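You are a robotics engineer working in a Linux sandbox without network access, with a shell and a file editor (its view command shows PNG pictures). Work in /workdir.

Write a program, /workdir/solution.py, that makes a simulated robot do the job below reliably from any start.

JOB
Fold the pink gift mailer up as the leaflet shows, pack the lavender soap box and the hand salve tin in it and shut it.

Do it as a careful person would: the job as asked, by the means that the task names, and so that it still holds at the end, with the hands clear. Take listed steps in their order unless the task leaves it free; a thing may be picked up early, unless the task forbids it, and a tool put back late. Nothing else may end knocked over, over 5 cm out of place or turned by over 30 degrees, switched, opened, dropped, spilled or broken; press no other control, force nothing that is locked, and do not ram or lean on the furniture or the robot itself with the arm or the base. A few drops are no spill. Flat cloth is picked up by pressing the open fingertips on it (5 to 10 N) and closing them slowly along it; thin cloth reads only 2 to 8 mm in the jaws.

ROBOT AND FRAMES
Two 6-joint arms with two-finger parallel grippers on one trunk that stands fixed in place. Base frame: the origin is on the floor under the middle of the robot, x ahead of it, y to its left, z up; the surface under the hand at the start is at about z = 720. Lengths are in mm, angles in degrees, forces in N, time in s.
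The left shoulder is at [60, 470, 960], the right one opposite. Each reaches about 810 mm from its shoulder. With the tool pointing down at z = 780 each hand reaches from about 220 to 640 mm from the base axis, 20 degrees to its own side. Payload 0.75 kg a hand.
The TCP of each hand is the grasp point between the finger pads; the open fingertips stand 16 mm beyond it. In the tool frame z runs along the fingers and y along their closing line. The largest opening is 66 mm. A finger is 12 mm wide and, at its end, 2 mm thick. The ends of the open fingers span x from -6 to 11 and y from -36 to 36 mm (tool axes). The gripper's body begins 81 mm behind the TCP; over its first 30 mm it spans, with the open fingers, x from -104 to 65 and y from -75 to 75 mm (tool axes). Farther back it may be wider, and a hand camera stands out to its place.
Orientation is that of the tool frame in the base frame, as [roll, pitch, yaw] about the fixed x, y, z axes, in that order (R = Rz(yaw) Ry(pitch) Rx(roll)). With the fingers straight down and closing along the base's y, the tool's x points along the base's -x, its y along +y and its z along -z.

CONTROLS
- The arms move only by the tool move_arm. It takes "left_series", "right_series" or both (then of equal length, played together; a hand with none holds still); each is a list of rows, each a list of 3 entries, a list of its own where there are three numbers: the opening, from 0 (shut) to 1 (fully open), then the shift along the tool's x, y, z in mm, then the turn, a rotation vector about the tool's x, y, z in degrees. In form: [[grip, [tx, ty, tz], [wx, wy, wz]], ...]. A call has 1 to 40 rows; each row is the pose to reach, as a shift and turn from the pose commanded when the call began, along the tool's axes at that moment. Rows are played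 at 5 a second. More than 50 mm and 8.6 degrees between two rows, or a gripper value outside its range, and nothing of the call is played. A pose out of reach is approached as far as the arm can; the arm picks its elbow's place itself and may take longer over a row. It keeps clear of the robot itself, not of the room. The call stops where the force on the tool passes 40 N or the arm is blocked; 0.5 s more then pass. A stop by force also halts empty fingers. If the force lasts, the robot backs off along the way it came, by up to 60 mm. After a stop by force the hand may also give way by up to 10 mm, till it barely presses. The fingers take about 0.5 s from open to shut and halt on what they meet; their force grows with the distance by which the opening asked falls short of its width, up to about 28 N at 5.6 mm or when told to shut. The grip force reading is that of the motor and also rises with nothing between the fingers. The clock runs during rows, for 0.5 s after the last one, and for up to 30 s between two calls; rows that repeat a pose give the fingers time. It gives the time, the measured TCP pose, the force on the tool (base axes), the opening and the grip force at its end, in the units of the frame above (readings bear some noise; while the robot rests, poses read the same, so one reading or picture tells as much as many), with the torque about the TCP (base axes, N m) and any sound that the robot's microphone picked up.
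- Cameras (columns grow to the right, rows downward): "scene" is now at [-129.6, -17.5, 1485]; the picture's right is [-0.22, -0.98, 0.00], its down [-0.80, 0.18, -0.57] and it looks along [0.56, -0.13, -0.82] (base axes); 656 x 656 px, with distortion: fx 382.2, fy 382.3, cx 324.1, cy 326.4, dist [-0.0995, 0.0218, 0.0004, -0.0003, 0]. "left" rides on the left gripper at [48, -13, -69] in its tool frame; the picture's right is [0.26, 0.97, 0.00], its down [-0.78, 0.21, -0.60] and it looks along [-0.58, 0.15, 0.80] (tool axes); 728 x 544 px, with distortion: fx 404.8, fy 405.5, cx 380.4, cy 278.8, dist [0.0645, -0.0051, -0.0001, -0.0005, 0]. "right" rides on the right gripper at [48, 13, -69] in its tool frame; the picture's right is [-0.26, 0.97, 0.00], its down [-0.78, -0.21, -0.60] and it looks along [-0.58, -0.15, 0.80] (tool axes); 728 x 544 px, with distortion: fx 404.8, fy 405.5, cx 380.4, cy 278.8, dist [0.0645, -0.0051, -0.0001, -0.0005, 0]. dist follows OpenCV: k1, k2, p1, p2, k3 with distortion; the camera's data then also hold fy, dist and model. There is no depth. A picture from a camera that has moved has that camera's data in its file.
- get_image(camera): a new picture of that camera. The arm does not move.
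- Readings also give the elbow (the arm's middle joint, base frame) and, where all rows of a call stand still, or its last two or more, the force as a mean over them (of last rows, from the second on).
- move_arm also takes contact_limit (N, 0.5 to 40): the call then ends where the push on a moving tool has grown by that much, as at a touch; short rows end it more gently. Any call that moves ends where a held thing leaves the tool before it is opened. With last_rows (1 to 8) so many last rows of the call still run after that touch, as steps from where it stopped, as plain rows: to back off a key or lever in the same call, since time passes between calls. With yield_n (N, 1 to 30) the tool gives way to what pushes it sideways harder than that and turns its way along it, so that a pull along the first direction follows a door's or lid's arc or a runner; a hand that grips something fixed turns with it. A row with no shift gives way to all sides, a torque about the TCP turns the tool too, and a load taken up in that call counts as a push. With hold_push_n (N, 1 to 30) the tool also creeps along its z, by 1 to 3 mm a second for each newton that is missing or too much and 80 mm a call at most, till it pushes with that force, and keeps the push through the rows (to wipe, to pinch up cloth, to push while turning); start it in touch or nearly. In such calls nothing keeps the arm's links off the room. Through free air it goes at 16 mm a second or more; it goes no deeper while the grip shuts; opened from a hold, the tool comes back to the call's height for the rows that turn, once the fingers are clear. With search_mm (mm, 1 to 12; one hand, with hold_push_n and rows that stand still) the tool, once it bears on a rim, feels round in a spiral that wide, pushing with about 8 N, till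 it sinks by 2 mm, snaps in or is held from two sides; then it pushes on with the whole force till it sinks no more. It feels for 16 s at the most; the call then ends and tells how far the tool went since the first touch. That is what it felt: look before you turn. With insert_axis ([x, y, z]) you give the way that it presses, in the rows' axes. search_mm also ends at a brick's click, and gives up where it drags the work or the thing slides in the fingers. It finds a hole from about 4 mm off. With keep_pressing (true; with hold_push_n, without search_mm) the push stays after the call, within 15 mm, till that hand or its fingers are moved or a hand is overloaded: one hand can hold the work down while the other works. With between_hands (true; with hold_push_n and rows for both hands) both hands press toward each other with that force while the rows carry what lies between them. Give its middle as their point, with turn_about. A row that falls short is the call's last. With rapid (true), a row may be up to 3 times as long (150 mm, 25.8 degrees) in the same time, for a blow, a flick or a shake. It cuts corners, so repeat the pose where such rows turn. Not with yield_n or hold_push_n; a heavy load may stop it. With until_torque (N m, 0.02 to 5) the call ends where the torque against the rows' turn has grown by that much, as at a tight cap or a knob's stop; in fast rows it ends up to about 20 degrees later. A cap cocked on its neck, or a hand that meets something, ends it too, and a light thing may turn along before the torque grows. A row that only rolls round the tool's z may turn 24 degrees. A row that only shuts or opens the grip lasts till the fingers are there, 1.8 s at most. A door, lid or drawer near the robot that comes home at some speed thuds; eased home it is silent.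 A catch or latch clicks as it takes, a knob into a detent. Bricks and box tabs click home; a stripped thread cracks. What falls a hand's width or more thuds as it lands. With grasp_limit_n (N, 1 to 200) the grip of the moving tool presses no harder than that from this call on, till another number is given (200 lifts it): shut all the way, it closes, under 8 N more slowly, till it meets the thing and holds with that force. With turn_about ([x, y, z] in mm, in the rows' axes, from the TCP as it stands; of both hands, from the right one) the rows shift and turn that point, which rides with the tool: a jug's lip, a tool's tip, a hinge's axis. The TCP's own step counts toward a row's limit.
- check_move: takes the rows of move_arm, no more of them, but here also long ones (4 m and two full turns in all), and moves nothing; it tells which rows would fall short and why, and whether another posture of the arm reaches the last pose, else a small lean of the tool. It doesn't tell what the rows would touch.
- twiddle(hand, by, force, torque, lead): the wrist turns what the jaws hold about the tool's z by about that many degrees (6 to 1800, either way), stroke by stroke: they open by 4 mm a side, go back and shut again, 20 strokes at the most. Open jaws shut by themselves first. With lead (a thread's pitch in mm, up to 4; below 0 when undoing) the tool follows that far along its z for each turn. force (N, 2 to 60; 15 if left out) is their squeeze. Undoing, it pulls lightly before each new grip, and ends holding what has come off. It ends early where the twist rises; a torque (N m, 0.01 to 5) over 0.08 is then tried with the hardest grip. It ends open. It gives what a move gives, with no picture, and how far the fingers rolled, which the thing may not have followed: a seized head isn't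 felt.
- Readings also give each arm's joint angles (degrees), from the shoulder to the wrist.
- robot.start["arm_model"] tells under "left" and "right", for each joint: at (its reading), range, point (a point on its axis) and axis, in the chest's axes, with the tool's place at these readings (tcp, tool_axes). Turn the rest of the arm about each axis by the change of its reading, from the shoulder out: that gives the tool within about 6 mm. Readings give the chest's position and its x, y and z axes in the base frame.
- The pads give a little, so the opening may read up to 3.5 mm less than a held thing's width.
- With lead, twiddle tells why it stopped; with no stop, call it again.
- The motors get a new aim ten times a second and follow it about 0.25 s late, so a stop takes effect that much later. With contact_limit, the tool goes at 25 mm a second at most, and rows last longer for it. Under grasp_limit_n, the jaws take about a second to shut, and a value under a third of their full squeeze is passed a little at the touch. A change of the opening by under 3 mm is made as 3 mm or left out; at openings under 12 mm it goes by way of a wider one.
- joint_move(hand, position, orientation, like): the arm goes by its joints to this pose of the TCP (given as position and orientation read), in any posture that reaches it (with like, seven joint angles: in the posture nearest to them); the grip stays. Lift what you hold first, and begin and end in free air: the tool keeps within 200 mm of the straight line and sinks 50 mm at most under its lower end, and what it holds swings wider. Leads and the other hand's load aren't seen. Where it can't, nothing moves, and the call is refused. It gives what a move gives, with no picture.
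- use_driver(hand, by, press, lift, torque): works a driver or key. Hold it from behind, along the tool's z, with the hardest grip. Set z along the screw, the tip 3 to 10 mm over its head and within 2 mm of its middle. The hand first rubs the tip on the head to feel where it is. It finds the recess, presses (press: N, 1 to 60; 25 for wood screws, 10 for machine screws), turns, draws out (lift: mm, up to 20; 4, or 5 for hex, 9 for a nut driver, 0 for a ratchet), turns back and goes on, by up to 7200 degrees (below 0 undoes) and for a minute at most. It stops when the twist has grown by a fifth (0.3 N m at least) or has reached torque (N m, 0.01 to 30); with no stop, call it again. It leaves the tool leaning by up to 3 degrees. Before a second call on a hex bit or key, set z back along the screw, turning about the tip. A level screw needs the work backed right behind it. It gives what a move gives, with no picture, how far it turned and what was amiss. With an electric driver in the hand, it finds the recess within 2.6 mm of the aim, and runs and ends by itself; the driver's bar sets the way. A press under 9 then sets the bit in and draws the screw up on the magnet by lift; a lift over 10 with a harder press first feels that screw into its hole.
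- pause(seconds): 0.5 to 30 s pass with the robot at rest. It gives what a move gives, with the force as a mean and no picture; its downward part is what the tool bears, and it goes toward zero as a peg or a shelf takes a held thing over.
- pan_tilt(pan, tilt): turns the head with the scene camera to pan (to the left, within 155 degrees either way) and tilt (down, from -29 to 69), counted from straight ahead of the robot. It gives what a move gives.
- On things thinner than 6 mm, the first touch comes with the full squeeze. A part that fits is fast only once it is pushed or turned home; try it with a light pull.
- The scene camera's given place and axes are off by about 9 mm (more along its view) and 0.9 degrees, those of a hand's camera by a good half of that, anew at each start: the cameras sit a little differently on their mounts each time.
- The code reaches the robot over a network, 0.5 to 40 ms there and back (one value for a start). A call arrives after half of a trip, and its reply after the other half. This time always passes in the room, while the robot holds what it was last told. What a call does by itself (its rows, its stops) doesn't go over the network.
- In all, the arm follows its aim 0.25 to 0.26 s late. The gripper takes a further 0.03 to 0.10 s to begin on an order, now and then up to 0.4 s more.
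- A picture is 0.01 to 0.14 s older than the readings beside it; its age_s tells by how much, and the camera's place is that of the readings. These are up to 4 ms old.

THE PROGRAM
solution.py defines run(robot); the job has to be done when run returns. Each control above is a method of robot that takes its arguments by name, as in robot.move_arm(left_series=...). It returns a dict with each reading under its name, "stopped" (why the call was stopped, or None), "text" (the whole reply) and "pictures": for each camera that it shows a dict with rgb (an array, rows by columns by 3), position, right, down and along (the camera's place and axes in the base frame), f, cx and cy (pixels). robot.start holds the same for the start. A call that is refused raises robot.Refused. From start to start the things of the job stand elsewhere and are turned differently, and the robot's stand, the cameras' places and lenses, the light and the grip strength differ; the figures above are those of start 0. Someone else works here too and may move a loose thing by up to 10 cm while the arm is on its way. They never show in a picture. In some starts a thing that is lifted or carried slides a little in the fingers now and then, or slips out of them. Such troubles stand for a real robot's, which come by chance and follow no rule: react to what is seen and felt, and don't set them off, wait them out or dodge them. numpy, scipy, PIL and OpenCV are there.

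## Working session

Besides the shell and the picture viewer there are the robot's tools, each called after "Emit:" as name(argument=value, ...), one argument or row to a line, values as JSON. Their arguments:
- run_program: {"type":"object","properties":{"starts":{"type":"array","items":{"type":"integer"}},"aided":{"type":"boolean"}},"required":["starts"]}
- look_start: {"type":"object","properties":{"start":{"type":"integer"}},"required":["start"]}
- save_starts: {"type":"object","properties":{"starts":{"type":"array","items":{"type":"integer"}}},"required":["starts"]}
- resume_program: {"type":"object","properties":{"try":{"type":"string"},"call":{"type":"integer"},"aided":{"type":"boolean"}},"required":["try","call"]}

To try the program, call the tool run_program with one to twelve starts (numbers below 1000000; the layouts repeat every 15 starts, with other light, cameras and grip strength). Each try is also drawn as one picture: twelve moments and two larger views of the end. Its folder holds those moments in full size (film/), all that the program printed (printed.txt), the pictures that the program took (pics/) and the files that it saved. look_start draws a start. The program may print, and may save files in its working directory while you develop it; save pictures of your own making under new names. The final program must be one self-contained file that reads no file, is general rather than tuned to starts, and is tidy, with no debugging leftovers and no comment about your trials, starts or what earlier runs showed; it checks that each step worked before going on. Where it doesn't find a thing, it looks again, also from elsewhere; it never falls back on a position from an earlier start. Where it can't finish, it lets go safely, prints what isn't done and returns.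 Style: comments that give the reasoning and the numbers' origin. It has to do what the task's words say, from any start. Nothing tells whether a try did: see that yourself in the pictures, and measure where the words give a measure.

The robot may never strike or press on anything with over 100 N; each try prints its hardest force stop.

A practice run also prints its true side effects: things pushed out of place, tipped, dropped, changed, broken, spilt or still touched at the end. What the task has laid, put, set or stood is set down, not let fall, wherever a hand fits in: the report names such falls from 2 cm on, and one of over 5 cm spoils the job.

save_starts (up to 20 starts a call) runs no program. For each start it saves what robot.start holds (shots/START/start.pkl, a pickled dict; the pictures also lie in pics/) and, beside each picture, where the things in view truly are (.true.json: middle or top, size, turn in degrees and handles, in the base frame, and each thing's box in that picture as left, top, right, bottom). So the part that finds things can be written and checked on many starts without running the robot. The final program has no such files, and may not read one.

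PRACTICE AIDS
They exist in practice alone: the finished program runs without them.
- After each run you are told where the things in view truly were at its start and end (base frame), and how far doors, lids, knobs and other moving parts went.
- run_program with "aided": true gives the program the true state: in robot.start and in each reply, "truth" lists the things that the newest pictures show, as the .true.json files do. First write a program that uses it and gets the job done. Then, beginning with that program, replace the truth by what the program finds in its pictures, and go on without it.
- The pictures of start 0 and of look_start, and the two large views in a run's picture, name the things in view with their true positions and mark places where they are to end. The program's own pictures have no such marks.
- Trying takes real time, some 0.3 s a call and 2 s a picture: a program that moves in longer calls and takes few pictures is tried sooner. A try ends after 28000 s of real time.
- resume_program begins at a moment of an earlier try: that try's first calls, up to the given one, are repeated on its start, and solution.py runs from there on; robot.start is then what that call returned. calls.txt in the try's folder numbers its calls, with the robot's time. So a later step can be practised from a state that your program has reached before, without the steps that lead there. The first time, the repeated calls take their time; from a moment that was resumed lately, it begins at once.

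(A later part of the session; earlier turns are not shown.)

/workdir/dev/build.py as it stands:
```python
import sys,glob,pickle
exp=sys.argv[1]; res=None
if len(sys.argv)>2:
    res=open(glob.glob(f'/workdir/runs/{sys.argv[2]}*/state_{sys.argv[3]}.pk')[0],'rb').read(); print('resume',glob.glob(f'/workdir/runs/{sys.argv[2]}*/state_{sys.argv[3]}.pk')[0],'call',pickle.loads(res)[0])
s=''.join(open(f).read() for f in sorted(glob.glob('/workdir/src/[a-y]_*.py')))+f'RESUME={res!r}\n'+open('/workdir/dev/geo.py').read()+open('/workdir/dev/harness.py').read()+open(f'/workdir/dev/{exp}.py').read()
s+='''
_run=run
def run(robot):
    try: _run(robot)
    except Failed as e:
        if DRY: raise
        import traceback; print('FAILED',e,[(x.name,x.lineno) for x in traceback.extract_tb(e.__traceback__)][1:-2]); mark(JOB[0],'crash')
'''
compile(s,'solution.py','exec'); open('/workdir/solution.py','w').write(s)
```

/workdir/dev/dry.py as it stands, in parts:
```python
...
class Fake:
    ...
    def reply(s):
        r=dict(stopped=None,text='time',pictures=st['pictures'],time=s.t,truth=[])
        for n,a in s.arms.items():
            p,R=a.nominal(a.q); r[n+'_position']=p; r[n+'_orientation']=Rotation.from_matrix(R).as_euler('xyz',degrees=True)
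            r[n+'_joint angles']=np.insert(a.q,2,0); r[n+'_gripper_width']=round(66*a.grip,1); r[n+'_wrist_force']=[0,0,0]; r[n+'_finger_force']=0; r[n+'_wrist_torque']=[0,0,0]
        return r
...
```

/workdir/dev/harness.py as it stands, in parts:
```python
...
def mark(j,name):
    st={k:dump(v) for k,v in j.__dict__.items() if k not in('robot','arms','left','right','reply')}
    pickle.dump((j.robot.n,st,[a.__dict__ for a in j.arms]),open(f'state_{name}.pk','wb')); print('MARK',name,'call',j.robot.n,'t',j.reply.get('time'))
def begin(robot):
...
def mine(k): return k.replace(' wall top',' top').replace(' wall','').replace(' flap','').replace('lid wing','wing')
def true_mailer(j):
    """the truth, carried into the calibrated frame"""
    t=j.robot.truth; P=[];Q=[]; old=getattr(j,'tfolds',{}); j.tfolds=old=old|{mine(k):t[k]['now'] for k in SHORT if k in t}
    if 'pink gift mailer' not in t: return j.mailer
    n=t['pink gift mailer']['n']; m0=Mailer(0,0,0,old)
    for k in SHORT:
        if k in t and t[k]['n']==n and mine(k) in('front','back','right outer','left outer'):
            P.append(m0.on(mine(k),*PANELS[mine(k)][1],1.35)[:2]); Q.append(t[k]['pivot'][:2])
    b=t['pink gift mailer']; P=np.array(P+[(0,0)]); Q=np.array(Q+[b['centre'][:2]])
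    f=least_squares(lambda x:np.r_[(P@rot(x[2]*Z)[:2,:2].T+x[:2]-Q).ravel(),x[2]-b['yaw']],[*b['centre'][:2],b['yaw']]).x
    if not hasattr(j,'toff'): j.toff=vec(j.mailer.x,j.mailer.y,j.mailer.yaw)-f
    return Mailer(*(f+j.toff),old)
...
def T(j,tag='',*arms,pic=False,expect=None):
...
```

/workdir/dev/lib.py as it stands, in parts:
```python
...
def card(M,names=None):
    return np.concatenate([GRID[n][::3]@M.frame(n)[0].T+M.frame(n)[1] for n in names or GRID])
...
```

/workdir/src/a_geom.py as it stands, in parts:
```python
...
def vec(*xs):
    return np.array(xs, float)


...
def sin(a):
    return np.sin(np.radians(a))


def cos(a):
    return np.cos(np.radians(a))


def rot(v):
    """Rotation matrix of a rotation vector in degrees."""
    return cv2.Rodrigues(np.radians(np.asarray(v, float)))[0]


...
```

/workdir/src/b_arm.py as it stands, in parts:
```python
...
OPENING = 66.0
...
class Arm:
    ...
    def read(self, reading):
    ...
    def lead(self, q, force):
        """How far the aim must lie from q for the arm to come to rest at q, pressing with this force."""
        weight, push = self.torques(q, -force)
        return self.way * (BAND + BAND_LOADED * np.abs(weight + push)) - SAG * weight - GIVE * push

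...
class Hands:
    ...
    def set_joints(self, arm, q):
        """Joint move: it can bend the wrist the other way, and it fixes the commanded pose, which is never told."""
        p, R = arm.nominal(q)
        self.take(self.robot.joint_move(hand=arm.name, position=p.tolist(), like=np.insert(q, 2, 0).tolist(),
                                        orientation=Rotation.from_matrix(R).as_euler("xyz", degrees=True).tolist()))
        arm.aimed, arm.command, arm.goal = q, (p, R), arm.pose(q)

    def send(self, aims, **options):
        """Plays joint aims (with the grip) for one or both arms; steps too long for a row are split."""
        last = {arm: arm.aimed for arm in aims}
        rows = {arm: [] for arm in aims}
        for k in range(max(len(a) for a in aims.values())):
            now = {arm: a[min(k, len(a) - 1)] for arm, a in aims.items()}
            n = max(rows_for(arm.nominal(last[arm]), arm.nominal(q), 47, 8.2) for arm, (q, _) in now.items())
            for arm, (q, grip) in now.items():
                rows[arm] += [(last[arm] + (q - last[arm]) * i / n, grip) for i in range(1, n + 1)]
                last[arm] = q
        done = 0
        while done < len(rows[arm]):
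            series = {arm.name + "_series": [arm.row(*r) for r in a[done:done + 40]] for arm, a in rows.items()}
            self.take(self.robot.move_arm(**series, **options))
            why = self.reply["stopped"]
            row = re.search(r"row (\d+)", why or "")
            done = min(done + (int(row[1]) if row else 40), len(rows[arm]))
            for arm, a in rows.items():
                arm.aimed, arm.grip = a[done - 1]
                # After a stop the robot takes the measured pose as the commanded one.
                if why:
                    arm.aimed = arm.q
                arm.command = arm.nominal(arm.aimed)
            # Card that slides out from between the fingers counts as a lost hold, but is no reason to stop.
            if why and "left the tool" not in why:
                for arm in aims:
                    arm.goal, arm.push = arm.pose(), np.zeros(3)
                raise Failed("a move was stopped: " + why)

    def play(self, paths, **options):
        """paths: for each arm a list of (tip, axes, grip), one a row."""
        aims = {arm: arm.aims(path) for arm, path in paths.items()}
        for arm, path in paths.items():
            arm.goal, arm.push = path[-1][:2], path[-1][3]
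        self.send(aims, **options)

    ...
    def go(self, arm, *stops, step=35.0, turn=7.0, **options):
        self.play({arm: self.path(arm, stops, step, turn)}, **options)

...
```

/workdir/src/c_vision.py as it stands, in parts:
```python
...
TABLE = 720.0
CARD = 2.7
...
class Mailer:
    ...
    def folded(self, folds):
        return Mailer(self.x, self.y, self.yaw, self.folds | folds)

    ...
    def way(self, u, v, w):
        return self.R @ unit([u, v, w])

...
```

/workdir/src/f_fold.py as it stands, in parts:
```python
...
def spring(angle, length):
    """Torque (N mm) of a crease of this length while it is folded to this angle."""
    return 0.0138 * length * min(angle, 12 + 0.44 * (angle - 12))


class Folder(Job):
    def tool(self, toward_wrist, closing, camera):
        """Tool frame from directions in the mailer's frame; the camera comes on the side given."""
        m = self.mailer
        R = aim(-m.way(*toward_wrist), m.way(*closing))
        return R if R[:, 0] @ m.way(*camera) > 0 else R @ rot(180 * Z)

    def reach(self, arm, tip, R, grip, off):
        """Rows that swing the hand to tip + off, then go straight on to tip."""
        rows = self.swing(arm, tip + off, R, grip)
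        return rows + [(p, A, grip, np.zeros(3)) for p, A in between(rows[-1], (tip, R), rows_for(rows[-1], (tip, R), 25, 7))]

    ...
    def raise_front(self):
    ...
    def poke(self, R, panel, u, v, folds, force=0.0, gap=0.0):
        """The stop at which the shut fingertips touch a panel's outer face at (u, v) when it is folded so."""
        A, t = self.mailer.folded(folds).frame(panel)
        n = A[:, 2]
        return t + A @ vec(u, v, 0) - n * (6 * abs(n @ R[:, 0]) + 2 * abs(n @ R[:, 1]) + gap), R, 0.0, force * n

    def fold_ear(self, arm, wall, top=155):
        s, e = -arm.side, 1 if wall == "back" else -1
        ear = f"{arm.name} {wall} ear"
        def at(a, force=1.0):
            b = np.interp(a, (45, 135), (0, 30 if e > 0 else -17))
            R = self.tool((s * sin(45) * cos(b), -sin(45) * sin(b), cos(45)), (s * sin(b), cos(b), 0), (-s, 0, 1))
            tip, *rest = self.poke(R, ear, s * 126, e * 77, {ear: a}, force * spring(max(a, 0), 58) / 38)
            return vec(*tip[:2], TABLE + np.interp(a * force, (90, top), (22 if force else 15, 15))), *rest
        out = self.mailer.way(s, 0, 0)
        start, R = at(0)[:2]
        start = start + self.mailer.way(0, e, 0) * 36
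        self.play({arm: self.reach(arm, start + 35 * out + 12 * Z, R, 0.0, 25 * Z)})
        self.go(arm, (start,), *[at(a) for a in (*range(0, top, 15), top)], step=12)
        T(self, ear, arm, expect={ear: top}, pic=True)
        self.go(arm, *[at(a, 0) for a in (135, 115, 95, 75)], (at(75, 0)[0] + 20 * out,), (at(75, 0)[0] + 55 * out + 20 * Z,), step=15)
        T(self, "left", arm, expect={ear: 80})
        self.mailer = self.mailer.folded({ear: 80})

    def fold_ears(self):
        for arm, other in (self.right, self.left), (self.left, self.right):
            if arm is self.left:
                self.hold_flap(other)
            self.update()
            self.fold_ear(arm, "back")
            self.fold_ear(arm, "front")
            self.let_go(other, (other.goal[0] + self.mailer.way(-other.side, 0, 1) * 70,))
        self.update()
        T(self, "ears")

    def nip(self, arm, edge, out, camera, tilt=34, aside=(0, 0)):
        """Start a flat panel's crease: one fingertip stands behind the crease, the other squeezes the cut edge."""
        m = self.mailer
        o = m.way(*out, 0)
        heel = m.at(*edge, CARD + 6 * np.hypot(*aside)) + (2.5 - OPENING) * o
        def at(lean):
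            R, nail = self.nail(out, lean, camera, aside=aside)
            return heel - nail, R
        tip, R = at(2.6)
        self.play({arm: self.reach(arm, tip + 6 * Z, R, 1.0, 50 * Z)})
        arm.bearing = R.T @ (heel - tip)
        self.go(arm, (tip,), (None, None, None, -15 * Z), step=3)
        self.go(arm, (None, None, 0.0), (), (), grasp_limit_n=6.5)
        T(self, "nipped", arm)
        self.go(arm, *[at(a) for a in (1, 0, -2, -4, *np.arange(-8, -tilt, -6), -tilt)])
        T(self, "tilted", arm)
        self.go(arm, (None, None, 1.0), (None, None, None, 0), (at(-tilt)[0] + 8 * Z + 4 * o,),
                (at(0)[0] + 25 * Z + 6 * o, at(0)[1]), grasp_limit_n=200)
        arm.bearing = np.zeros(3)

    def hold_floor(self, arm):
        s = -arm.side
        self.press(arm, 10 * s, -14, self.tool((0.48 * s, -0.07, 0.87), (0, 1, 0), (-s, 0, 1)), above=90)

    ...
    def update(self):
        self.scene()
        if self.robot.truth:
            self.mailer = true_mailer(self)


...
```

```bash
cd /workdir && python3 - <<'E'
s=open('src/f_fold.py').read()
a=s.index("    def nip("); b=s.index("    def hold_floor(")
s=s[:a]+'''    def nip(self, arm, edge, out, camera, tilt=34, aside=(0, 0)):
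        """Start a flat panel's crease: one fingertip stands behind the crease, the other squeezes the cut edge."""
        m = self.mailer
        o = m.way(*out, 0)
        heel = m.at(*edge, CARD + 6 * np.hypot(*aside)) - OPENING * o
        def at(lean, off=0.0, up=0.0):
            R, nail = self.nail(out, lean, camera, aside=aside)
            return heel - nail + off * o + up * Z, R
        tip, R = at(4.5, 5, 8)
        self.play({arm: self.reach(arm, tip, R, 1.0, 50 * Z)})
        # At 4.5 degrees the outer fingertip hangs 5.2 mm below the inner one, which so clears the card.
        self.go(arm, at(4.5, 5, 2.2), (*at(4.5, -1, 2.2), None, -1.5 * o), (), step=3)
        arm.bearing = R.T @ (heel - at(4.5)[0])
        self.go(arm, at(2.2, -1), (None, None, None, -15 * Z - 0.5 * o), step=3)
        self.go(arm, (None, None, 0.0), (), (), at(1.6, -1), (), (), grasp_limit_n=6.5)
        T(self, "nipped", arm)
        self.go(arm, *[at(a, -1) for a in (1, 0.3, -0.5, -2, -4, *np.arange(-8, -tilt, -6), -tilt)])
        T(self, "tilted", arm)
        self.go(arm, (None, None, 1.0), (None, None, None, 0), at(-tilt, 5, 8), at(0, 7, 25), grasp_limit_n=200)
        arm.bearing = np.zeros(3)

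'''+s[b:]
a=s.index("    def fold_ear("); b=s.index("    def fold_ears(")
s=s[:a]+'''    def fold_ear(self, arm, wall, top=155):
        s, e = -arm.side, 1 if wall == "back" else -1
        ear = f"{arm.name} {wall} ear"
        def at(a, r, h, force=1.0):
            b = np.interp(a, (45, 135), (0, 35 if e > 0 else -17))
            R = self.tool((s * sin(45) * cos(b), -sin(45) * sin(b), cos(45)), (s * sin(b), cos(b), 0), (-s, 0, 1))
            tip, *rest = self.poke(R, ear, s * (89.75 + r), e * 77, {ear: a}, force * spring(max(a, 0), 58) / r)
            return vec(*tip[:2], TABLE + h), *rest
        out = self.mailer.way(s, 0, 0)
        start, R = at(0, 30, 24)[:2]
        start = start + self.mailer.way(0, e, 0) * 32
        self.play({arm: self.reach(arm, start + 35 * out + 12 * Z, R, 0.0, 25 * Z)})
        sweep = [at(a, np.interp(a, (0, 45, 90, top), (30, 24, 29, 41)), np.interp(a, (75, top), (24, 15)))
                 for a in (*range(0, top, 15), top)]
        self.go(arm, (start,), *sweep[:7], step=12)
        T(self, "90", arm, expect={ear: 90})
        self.go(arm, *sweep[7:9], step=12)
        T(self, "120", arm, expect={ear: 120})
        self.go(arm, *sweep[9:], step=12)
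        T(self, ear, arm, expect={ear: top}, pic=True)
        back = [at(a, r, 14, 0) for a, r in ((135, 43), (115, 45), (95, 47), (75, 48))]
        self.go(arm, *back, (back[-1][0] + 20 * out,), (back[-1][0] + 55 * out + 20 * Z,), step=15)
        self.mailer = self.mailer.folded({ear: 80})
        self.update()
        T(self, "left", arm, expect={ear: 80})

'''+s[b:]
open('src/f_fold.py','w').write(s)
s=open('src/b_arm.py').read()
s=s.replace('''            # Card that slides out''','''            for arm in aims:
                if f"{arm.name} hand out of reach" in self.reply["text"]:
                    self.set_joints(arm, arm.q + arm.lead(arm.q, np.zeros(3)))
                    why = f"the {arm.name} hand fell short"
            # Card that slides out''')
open('src/b_arm.py','w').write(s)
E
cat > dev/e9.py <<'E'
def run(robot):
    j=begin(robot)
    j.raise_front(); mark(j,'front')
    j.fold_ears(); mark(j,'ears')
E
python3 dev/build.py e9 036 back && python3 dev/dry.py | cut -c1-200 | grep -v "left:\|90:\|120:\|pressed"
```

```text
resume /workdir/runs/036_start5/state_back.pk call 72
[76] nipped: | r q [ 63 48 79 -4 52 150] f+/front:-1 f-/front:-1
[77] tilted: | r q [ 53 65 47 22 90 134]
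  DRY deck right [286.  47. 749.]
  DRY deck right [286.  47. 739.]
  DRY deck right [286.  47. 735.]
[81] 60: | r q [ 68 55 56 -14 64 158] f-/front:0 | l q [ 26 39 114 78 38 -139] f+/left top:1
[82] 143: | r q [ 67 58 54 -26 59 163] f-/front:0
[89] front: | r q [ 46 13 114 -13 44 138] | l q [ 26 39 114 78 38 -139] f+/left top:1
MARK front call 89 t 36.00000000000001
[94] right back ear: | r q [ 47 43 104 144 13 24] rail/front:-3 f+/right back ear:-0 f-/right back ear:1 rail/right front ear:-7 rail/right wing:1
[100] right front ear: | r q [40 46 96 68 44 53] f+/right back ear:1 f+/right front ear:1 f-/right front ear:-0
   press right h 0.0 slant -0.0 -> 0.0 F [0. 0. 0.]
[111] left back ear: | l q [ 48 41 111 163 17 8] rail/front:-3 f+/left back ear:0 f-/left back ear:0 rail/left front ear:-7
[117] left front ear: | l q [ 40 43 104 75 41 47] f-/left back ear:1 f+/left front ear:-1
[121] ears:
MARK ears call 121 t 92.50000000000001
dry ok, time 93
```

```bash
cd /workdir && python3 - <<'E'
s=open('src/f_fold.py').read()
s=s.replace('''            b = np.interp(a, (45, 135), (0, 35 if e > 0 else -17))
            R = self.tool((s * sin(45) * cos(b), -sin(45) * sin(b), cos(45)), (s * sin(b), cos(b), 0), (-s, 0, 1))''','''            k = np.interp(a, (45, 135), (0, 1))
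            b = k * (28 if e > 0 else -17)
            R = self.tool((s * cos(b), -sin(b), 1), (s * sin(b), cos(b), -0.45 * k * (e > 0)), (-s, 0, 1))''')
open('src/f_fold.py','w').write(s)
E
python3 dev/build.py e9 036 back && python3 dev/dry.py | cut -c1-200 | grep "ear:\|ok\|FAIL"
```

```text
resume /workdir/runs/036_start5/state_back.pk call 72
[92] 90: | r q [ 37 41 106 94 28 58] f+/right back ear:0 f-/right back ear:-0
[93] 120: | r q [ 42 41 107 114 21 55] f+/right back ear:-0 f-/right back ear:-1
[94] right back ear: | r q [ 45 44 103 121 16 57] f+/right back ear:-1 f-/right back ear:1
[98] 90: | r q [ 36 41 107 76 40 47] f+/right front ear:-0 f-/right front ear:0
[99] 120: | r q [ 37 44 100 69 44 51] f+/right front ear:0 f-/right front ear:0
[100] right front ear: | r q [40 46 96 68 44 53] f+/right back ear:1 f+/right front ear:1 f-/right front ear:-0
[109] 90: | l q [ 36 39 114 107 28 46] f+/left back ear:0 f-/left back ear:0
[110] 120: | l q [ 42 39 115 130 22 41] f+/left back ear:-1 f-/left back ear:-0
[111] left back ear: | l q [ 45 41 110 141 18 40] f+/left back ear:1 f-/left back ear:-0
[115] 90: | l q [ 36 38 115 85 38 39] f+/left front ear:0 f-/left front ear:-0
[116] 120: | l q [ 37 41 108 76 41 45] f+/left front ear:-0 f-/left front ear:-0
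[117] left front ear: | l q [ 40 43 104 75 41 47] f-/left back ear:1 f+/left front ear:-1
dry ok, time 94
```

Emit:
resume_program(
  try="runs/036_start5",
  call=72,
  aided=true,
)

```text
start 5: the program ran to its end; ended at 230 s after 49 calls; force stops 0; side effects: none; picture: runs/037_start5/film.png
truly, at the start (base frame, mm): pink gift mailer middle [302.0, -43.0, 721.0], turned -125.0 degrees; lavender soap box middle [311.0, -372.0, 733.0], turned -88.0 degrees; pink gift mailer inside top [306.0, -45.0, 723.0], turned -125.0 degrees; hand salve tin middle [404.0, -375.0, 732.0], turned -92.0 degrees; pink gift mailer left outer wall middle [374.0, 59.0, 721.0], turned to -0.0 degrees (shut 90.0, open 0.0); pink gift mailer back wall middle [376.0, -95.0, 721.0], turned to -0.0 degrees (shut 90.0, open 0.0); pink gift mailer left back ear middle [442.0, 1.0, 721.0], turned to 0.0 degrees (shut 90.0, open 0.0); pink gift mailer left wall top middle [394.0, 88.0, 721.0], turned to 0.0 degrees (shut 90.0, open 0.0); pink gift mailer front wall middle [229.0, 9.0, 721.0], turned to 0.0 degrees (shut 90.0, open 0.0); pink gift mailer left front ear middle [296.0, 103.0, 721.0], turned to -0.0 degrees (shut 90.0, open 0.0); pink gift mailer left inner wall middle [414.0, 116.0, 721.0], turned to 0.0 degrees (shut 90.0, open 0.0); pink gift mailer left lid wing middle [510.0, -61.0, 721.0], turned to 0.0 degrees (shut 90.0, open 0.0); pink gift mailer lid middle [449.0, -146.0, 721.0], turned to -0.0 degrees (shut 90.0, open 0.0); pink gift mailer right outer wall middle [230.0, -145.0, 721.0], turned to -0.0 degrees (shut 90.0, open 0.0); pink gift mailer right back ear middle [308.0, -189.0, 721.0], turned to 0.0 degrees (shut 90.0,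 open 0.0); outer shower door middle [168.0, -645.0, 944.0], slid to 0.0 (shut 0.0, open 580.0)
truly, at the end (base frame, mm): pink gift mailer middle [456.0, 6.0, 721.0], turned -86.0 degrees; lavender soap box middle [311.0, -372.0, 733.0], turned -88.0 degrees; pink gift mailer inside top [460.0, 6.0, 723.0], turned -86.0 degrees; hand salve tin middle [404.0, -375.0, 732.0], turned -92.0 degrees; pink gift mailer left front ear middle [389.0, 118.0, 752.0], turned to 3.5 degrees (shut 90.0, open 0.0); pink gift mailer right inner wall middle [469.0, -188.0, 723.0], turned to 1.2 degrees (shut 90.0, open 0.0); pink gift mailer right wall top middle [467.0, -153.0, 722.0], turned to 0.8 degrees (shut 90.0, open 0.0); pink gift mailer left wall top middle [446.0, 166.0, 722.0], turned to 1.2 degrees (shut 90.0, open 0.0); pink gift mailer left inner wall middle [444.0, 200.0, 723.0], turned to 1.3 degrees (shut 90.0, open 0.0); pink gift mailer left outer wall middle [448.0, 131.0, 722.0], turned to 0.0 degrees (shut 90.0, open 0.0); pink gift mailer right outer wall middle [464.0, -119.0, 721.0], turned to -0.0 degrees (shut 90.0, open 0.0); pink gift mailer right front ear middle [403.0, -114.0, 752.0], turned to -0.2 degrees (shut 90.0, open 0.0); pink gift mailer right back ear middle [499.0, -86.0, 755.0], turned to 79.6 degrees (shut 90.0, open 0.0); pink gift mailer left back ear middle [491.0, 114.0, 754.0], turned to 52.8 degrees (shut 90.0, open 0.0); pink gift mailer right lid wing middle [536.0, -94.0, 842.0], turned to -1.4 degrees (shut 90.0, open 0.0); pink gift mailer left lid wing middle [520.0, 116.0, 842.0], turned to 4.2 degrees (shut 90.0, open 0.0)
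truly, parts that move: pink gift mailer left outer wall turns from 90 (shut) to 0 (open) degrees: -0 at the start, -7.1 to 4.1 on the way, 0 at the end; pink gift mailer back wall turns from 90 (shut) to 0 (open) degrees: -0 at the start, -0 to 146.8 on the way, 83.3 at the end; pink gift mailer left back ear turns from 90 (shut) to 0 (open) degrees: 0 at the start, -24.4 to 99.5 on the way, 52.8 at the end; pink gift mailer left wall top turns from 90 (shut) to 0 (open) degrees: 0 at the start, -0.4 to 4.4 on the way, 1.2 at the end; pink gift mailer front wall turns from 90 (shut) to 0 (open) degrees: 0 at the start, 0 to 149.5 on the way, 110.6 at the end; pink gift mailer left front ear turns from 90 (shut) to 0 (open) degrees: -0 at the start, -30.2 to 20.2 on the way, 3.5 at the end; pink gift mailer left inner wall turns from 90 (shut) to 0 (open) degrees: 0 at the start, 0 to 2.2 on the way, 1.3 at the end; pink gift mailer left lid wing turns from 90 (shut) to 0 (open) degrees: 0 at the start, 0 to 4.6 on the way, 4.2 at the end
 off [1.6 6.5] 1.9 | r miss [ 1 -1 2] F [ 2 -2 21] w 31 f-/front:0
[85] pressed 24: F=148 rfe=-26 lfe=-26 | off [1.6 6.5] 1.9 | r miss [ 1 -0 -0] F [ 2 -1 24] w 30 f-/front:0
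[86] pressed 24: F=150 rfe=-30 lfe=-30 | off [1.6 6.5] 1.9 | r miss [ 1 1 -1] F [ 3 0 24] w 30 f-/front:0
[89] front: F=86 rfe=-12 lfe=-12 | off [0. 0.] 0.0 | r miss [-2 -1 -1] F [-2 2 -1] w 56 | l miss [-0 1 -0] F [-1 -2 18] w 66 f+/left top:1 f+/left inner:1 f-/left inner:0
MARK front call 89 t 168.8
[92] 90: B=93 rbe=56 rO=-1 | off [-0.1 -0.2] -0.2 | r miss [10 9 2] F [4 5 1] w 0 f-/right back ear:-1 cube/right wing:-6
[93] 120: B=80 rbe=121 rO=0 rW=-2 | off [-0.1 -0.2] -0.2 | r miss [-2 -1 4] F [-0 1 -1] w 0 f+/right back ear:1 f-/right back ear:1
[94] right back ear: B=74 rbe=155 | off [-0.1 -0.1] -0.2 | r miss [ 1 2 -1] F [ 3 -3 2] w 0 f+/right back ear:1 f-/right back ear:1
[96] left: rbe=80 | off [0. 0.] 0.0 | r miss [ 1 -1 0] F [-1 2 -3] w 0
[98] 90: F=109 rfe=20 rO=-6 rT=3 rI=1 lO=1 | off [-0.9 14.2] 3.8 tilt 1 z 724.0 | r miss [ 1 -2 -1] F [ 6 -6 3] w 0 f+/front:1 f+/right front ear:0
[99] 120: F=122 rfe=15 rO=-8 rT=4 | off [-1.8 22. ] 6.0 tilt 2 z 725.0 | r miss [-0 -5 -1] F [ 7 -5 4] w 0
[100] right front ear: F=119 rfe=4 rO=-1 rT=1 lO=0 | off [-1.9 23.2] 6.8 | r miss [-5 -8 -0] F [ 2 -2 3] w 0 f+/front:-0 f+/right front ear:-3
[102] left: F=86 | off [0. 0.] 0.0 | r miss [ 0 -0 0] F [-1 3 -3] w 0
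   press right h 0.4 slant -0.3 -> 0.0 F [-2.6  1.5 23. ]
[109] 90: B=92 lbe=54 lW=2 | off [ 0.1 -0.2] -0.0 | l miss [-8 10 1] F [-3 4 -1] w 0 f+/left back ear:-1 cube/left wing:-8
[110] 120: lbe=78 rT=0 lW=5 | off [1.3 1. ] -0.5 | l miss [-18 19 -4] F [-13 0 6] w 0 f+/left back ear:-0 cube/left wing:-12
[111] left back ear: B=91 lbe=100 lW=2 | off [10. 10.6] -2.8 | l miss [-26 25 -8] F [-18 -3 6] w 0 f+/floor:1 f+/back:1 f-/back:1 f+/left back ear:-0 f-/left back ear:1 f-/left outer:1 cube/left wing:-9
[113] left: lbe=53 lW=4 | off [0. 0.] 0.0 | l miss [1 0 0] F [ 1 2 -3] w 0
[115] 90: F=110 B=85 rfe=3 lfe=20 rO=1 lO=-6 lT=4 lI=1 | off [ 2.5 10.6] -3.1 tilt 1 z 725.0 | l miss [-2 -7 -3] F [-9 -6 5] w 0 f-/left front ear:1
[116] 120: F=113 rT=1 | off [ 6.6 20.9] -6.9 tilt 2 z 725.0 | l miss [-2 -6 -3] F [-10 -6 5] w 0
[117] left front ear: F=111 lfe=6 lO=-1 lT=1 | off [ 7.4 23.8] -7.5 | l miss [ 2 -11 -1] F [-4 -3 3] w 0 f-/left front ear:-5
[119] left: B=83 rfe=-0 lfe=4 | off [0. 0.] 0.0 | l miss [ 1 -0 1] F [ 2 2 -2] w 0
[121] ears: | off [0. 0.] 0.0
MARK ears call 121 t 230.0
```

```bash
cd /workdir && head -6 runs/037_start5/printed.txt | cut -c1-200; python3 - <<'E'
s=open('src/f_fold.py').read()
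s=s.replace("start, R = at(0, 30, 24)[:2]","start, R = at(0, 47, 14)[:2]")
s=s.replace("np.interp(a, (0, 45, 90, top), (30, 24, 29, 41)), np.interp(a, (75, top), (24, 15)))","np.interp(a, (0, 45, 90, top), (47, 43, 35, 42)), 14)")
s=s.replace("start + 35 * out + 12 * Z","start + 25 * out + 15 * Z")
s=s.replace('''        self.go(arm, (start,), *sweep[:7], step=12)
        T(self, "90", arm, expect={ear: 90})
        self.go(arm, *sweep[7:9], step=12)
        T(self, "120", arm, expect={ear: 120})
        self.go(arm, *sweep[9:], step=12)''','''        self.go(arm, (start,), *sweep[:4], step=12)
        T(self, "45", arm, expect={ear: 45})
        self.go(arm, *sweep[4:8], step=12)
        T(self, "105", arm, expect={ear: 105})
        self.go(arm, *sweep[8:], step=12)''')
open('src/f_fold.py','w').write(s)
s=open('dev/harness.py').read()
s=s.replace("    if 'pink gift mailer' not in t: return j.mailer\n","""    if 'pink gift mailer' not in t: return j.mailer
    b=t['pink gift mailer']
    for k in('right back ear','left back ear','right lid wing','left lid wing','right front ear','left front ear'):
        w='front wall' if 'front' in k else 'back wall'
        if k in t and w in t and t[k]['n']>t[w]['n'] and not b['tilt'] and abs(old.get('lid',0))<2 and t[w]['now']>40:
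            a=rot(-b['yaw']*Z)@t[k]['axis']; a=a*np.sign(a[2]); t[w]=dict(t[w],n=t[k]['n'],now=np.degrees(np.arctan2(a[2],a[1]*(-1 if 'front' in k else 1)))); old[mine(w)]=t[w]['now']
""")
open('dev/harness.py','w').write(s)
E
cat > dev/e9.py <<'E'
def run(robot):
    j=begin(robot)
    j.fold_ears(); mark(j,'ears')
E
python3 dev/build.py e9 037 front && python3 dev/dry.py | cut -c1-200 | grep -v "left:"
```

```text
[76] nipped: B=84 rfe=1 rbe=-9 lbe=-10 | off [ 0. -0.1] -0.1 | r miss [ 0 -0 0] F [-0 -0 13] w 66 f+/floor:0 f-/front:-2 f-/table:1
[77] tilted: F=35 | off [ 0. -0.1] -0.1 | r miss [0 0 0] F [ 4 -3 16] w 64 f+/floor:1 f-/front:-2
[81] 60: F=38 lO=4 lT=4 lI=2 | off [-1.2 3.2] 0.9 tilt 11 z 746.0 | r miss [ -4 -14 -2] F [ 8 -8 1] w 66 f-/front:1 | l miss [-0 0 -0] F [ 1 -1 16] w 66 f+/left outer:-1 f+/left top:-3 f-/left top:-2 
[82] 143: F=138 rfe=-2 lfe=-2 lO=-0 lT=-0 lI=0 | off [1.6 6.5] 1.9 | r miss [ 1 -0 1] F [ 2 -5 8] w 32 f-/front:0
[83] pressed 12: F=142 rfe=-10 lfe=-10 | off [1.6 6.5] 1.9 | r miss [ 1 -2 4] F [ 7 -5 18] w 31 f-/front:0
[84] pressed 20: F=146 rfe=-19 lfe=-19 | off [1.6 6.5] 1.9 | r miss [ 1 -1 2] F [ 2 -2 21] w 31 f-/front:0
resume /workdir/runs/037_start5/state_front.pk call 89
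[92] 45: | r q [29 46 97 71 42 54] f-/right back ear:-0
[93] 105: | r q [ 38 43 105 100 26 59] f+/right back ear:1 f-/right back ear:0
[94] right back ear: | r q [ 44 45 101 112 17 64] f+/right back ear:-1 f-/right back ear:-0 d405/right front ear:1
[98] 45: | r q [ 33 40 113 85 38 40] f+/right front ear:-0
[99] 105: | r q [35 45 99 69 44 51] f+/right front ear:0 f-/right front ear:0
[100] right front ear: | r q [39 48 93 65 46 54] f+/right back ear:1 f+/right front ear:1 f-/right front ear:-0
   press right h 0.0 slant -0.0 -> -0.0 F [0. 0. 0.]
[109] 45: | l q [ 29 41 111 86 37 42] f+/left back ear:-0
[110] 105: | l q [ 40 39 115 125 24 40] f+/left back ear:0 f-/left back ear:0
[111] left back ear: | l q [ 46 42 109 145 17 38] f+/left back ear:-0 f-/left back ear:-0 d405/left front ear:0
[115] 45: | l q [ 35 36 124 104 35 27] f-/left front ear:-0
[116] 105: | l q [ 36 41 110 82 38 42] f+/left front ear:0 f-/left front ear:0
[117] left front ear: | l q [ 40 44 104 76 40 48] f-/left back ear:1 f+/left front ear:-1
[121] ears:
MARK ears call 121 t 57.499999999999986
dry ok, time 57
```

Emit:
resume_program(
  try="runs/037_start5",
  call=89,
  aided=true,
)

```text
start 5: the program ran to its end; ended at 230 s after 32 calls; force stops 0; side effects: none; picture: runs/038_start5/film.png
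truly, at the start (base frame, mm): pink gift mailer middle [302.0, -43.0, 721.0], turned -125.0 degrees; lavender soap box middle [311.0, -372.0, 733.0], turned -88.0 degrees; pink gift mailer inside top [306.0, -45.0, 723.0], turned -125.0 degrees; hand salve tin middle [404.0, -375.0, 732.0], turned -92.0 degrees; pink gift mailer left outer wall middle [374.0, 59.0, 721.0], turned to -0.0 degrees (shut 90.0, open 0.0); pink gift mailer back wall middle [376.0, -95.0, 721.0], turned to -0.0 degrees (shut 90.0, open 0.0); pink gift mailer left back ear middle [442.0, 1.0, 721.0], turned to 0.0 degrees (shut 90.0, open 0.0); pink gift mailer left wall top middle [394.0, 88.0, 721.0], turned to 0.0 degrees (shut 90.0, open 0.0); pink gift mailer front wall middle [229.0, 9.0, 721.0], turned to 0.0 degrees (shut 90.0, open 0.0); pink gift mailer left front ear middle [296.0, 103.0, 721.0], turned to -0.0 degrees (shut 90.0, open 0.0); pink gift mailer left inner wall middle [414.0, 116.0, 721.0], turned to 0.0 degrees (shut 90.0, open 0.0); pink gift mailer left lid wing middle [510.0, -61.0, 721.0], turned to 0.0 degrees (shut 90.0, open 0.0); pink gift mailer lid middle [449.0, -146.0, 721.0], turned to -0.0 degrees (shut 90.0, open 0.0); pink gift mailer right outer wall middle [230.0, -145.0, 721.0], turned to -0.0 degrees (shut 90.0, open 0.0); pink gift mailer right back ear middle [308.0, -189.0, 721.0], turned to 0.0 degrees (shut 90.0, open 0.0); outer shower door middle [168.0, -645.0, 944.0], slid to 0.0 (shut 0.0, open 580.0)
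truly, at the end (base frame, mm): pink gift mailer middle [390.0, 12.0, 722.0], turned -85.0 degrees; lavender soap box middle [311.0, -372.0, 733.0], turned -88.0 degrees; pink gift mailer inside top [394.0, 13.0, 723.0], turned -85.0 degrees; hand salve tin middle [404.0, -375.0, 732.0], turned -92.0 degrees; pink gift mailer left wall top middle [376.0, 172.0, 722.0], turned to -0.1 degrees (shut 90.0, open 0.0); pink gift mailer left inner wall middle [373.0, 206.0, 722.0], turned to 0.2 degrees (shut 90.0, open 0.0); pink gift mailer left outer wall middle [379.0, 137.0, 722.0], turned to 0.0 degrees (shut 90.0, open 0.0); pink gift mailer right inner wall middle [406.0, -181.0, 722.0], turned to 0.0 degrees (shut 90.0, open 0.0); pink gift mailer right wall top middle [403.0, -147.0, 722.0], turned to 0.3 degrees (shut 90.0, open 0.0); pink gift mailer left front ear middle [343.0, 101.0, 756.0], turned to 85.5 degrees (shut 90.0, open 0.0); pink gift mailer left back ear middle [422.0, 109.0, 757.0], turned to 81.7 degrees (shut 90.0, open 0.0); pink gift mailer right outer wall middle [400.0, -112.0, 722.0], turned to -0.0 degrees (shut 90.0, open 0.0); pink gift mailer right back ear middle [438.0, -78.0, 757.0], turned to 80.2 degrees (shut 90.0, open 0.0); pink gift mailer right front ear middle [359.0, -83.0, 756.0], turned to 83.8 degrees (shut 90.0, open 0.0); pink gift mailer right lid wing middle [485.0, -85.0, 839.0], turned to 0.1 degrees (shut 90.0, open 0.0); pink gift mailer left lid wing middle [467.0, 125.0, 839.0], turned to 0.0 degrees (shut 90.0, open 0.0)
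truly, parts that move: pink gift mailer left outer wall turns from 90 (shut) to 0 (open) degrees: -0 at the start, -0 to 4.1 on the way, 0 at the end; pink gift mailer back wall turns from 90 (shut) to 0 (open) degrees: -0 at the start, -0 to 84.4 on the way, 77 at the end; pink gift mailer left back ear turns from 90 (shut) to 0 (open) degrees: 0 at the start, -10.1 to 159.2 on the way, 81.7 at the end; pink gift mailer left wall top turns from 90 (shut) to 0 (open) degrees: 0 at the start, -0.4 to 4.4 on the way, -0.1 at the end; pink gift mailer front wall turns from 90 (shut) to 0 (open) degrees: 0 at the start, 0 to 149.5 on the way, 79 at the end; pink gift mailer left front ear turns from 90 (shut) to 0 (open) degrees: -0 at the start, -30.2 to 164.9 on the way, 85.5 at the end; pink gift mailer left inner wall turns from 90 (shut) to 0 (open) degrees: 0 at the start, 0 to 2.2 on the way, 0.2 at the end; pink gift mailer left lid wing turns from 90 (shut) to 0 (open) degrees: 0 at the start, 0 to 0 on the way, 0 at the end
[92] 45: B=84 rfe=-12 rbe=41 lfe=-12 lbe=-10 | off [0. 0.] 0.0 | r miss [1 2 0] F [-1 4 -2] w 0 f-/right back ear:-1
[93] 105: B=82 rbe=105 | off [0. 0.] 0.0 | r miss [ 0 -1 0] F [-0 2 -4] w 0 f+/right back ear:1 f-/right back ear:1
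[94] right back ear: F=86 B=76 rbe=155 | off [-0.1 0.1] -0.0 | r miss [ 2 2 -0] F [ 3 -3 3] w 0 f+/right back ear:0 f-/right back ear:1
[96] left: rbe=80 | off [0. 0.] 0.0 | r miss [ 1 -1 -0] F [-1 1 -2] w 0
[98] 45: F=87 rfe=40 | off [0. 0.] 0.0 | r miss [ 1 -2 -0] F [ 3 -3 1] w 0 f+/right front ear:-1
[99] 105: F=83 rfe=108 | off [0. 0.] 0.0 | r miss [-0 -2 1] F [ 2 -2 2] w 0 f+/right front ear:1 f-/right front ear:1
[100] right front ear: F=78 rfe=162 | off [ 0. -0.] -0.0 | r miss [-3 -6 2] F [-0 1 -1] w 0 f-/right front ear:0
[102] left: rfe=84 | off [0. 0.] 0.0 | r miss [ 1 -1 -0] F [-1 2 -2] w 0
   press right h 0.5 slant -0.1 -> -0.2 F [-3.9 -4.2 26. ]
[109] 45: B=84 lbe=38 | off [0. 0.] 0.0 | l miss [-2 2 0] F [ 1 3 -2] w 0 f+/left back ear:-2
[110] 105: B=82 lbe=107 | off [-0. -0.] -0.0 | l miss [-1 -1 -1] F [-0 2 -3] w 0 f+/left back ear:0 f-/left back ear:1
[111] left back ear: B=77 lbe=159 | off [ 0. -0.] -0.0 | l miss [-1 1 -0] F [-3 -3 2] w 0 f-/left back ear:1
[113] left: lbe=82 | off [0. 0.] 0.0 | l miss [ 1 0 -0] F [ 1 2 -4] w 0
[115] 45: F=83 lfe=40 | off [0. 0.2] -0.2 | l miss [-3 1 -2] F [-3 -3 1] w 0 f-/left front ear:-1
[116] 105: lfe=108 | off [0. 0.2] -0.2 | l miss [-1 -1 -0] F [-3 -2 1] w 0 f+/left front ear:1 f-/left front ear:1
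[117] left front ear: F=79 lfe=165 | off [0. 0.2] -0.2 | l miss [ 1 -5 -0] F [-3 -1 2] w 0 f+/left front ear:1
[119] left: lfe=86 | off [0. 0.] 0.0 | l miss [ 1 -0 1] F [ 1 1 -3] w 0
[121] ears: | off [0. 0.] 0.0
MARK ears call 121 t 229.5
```

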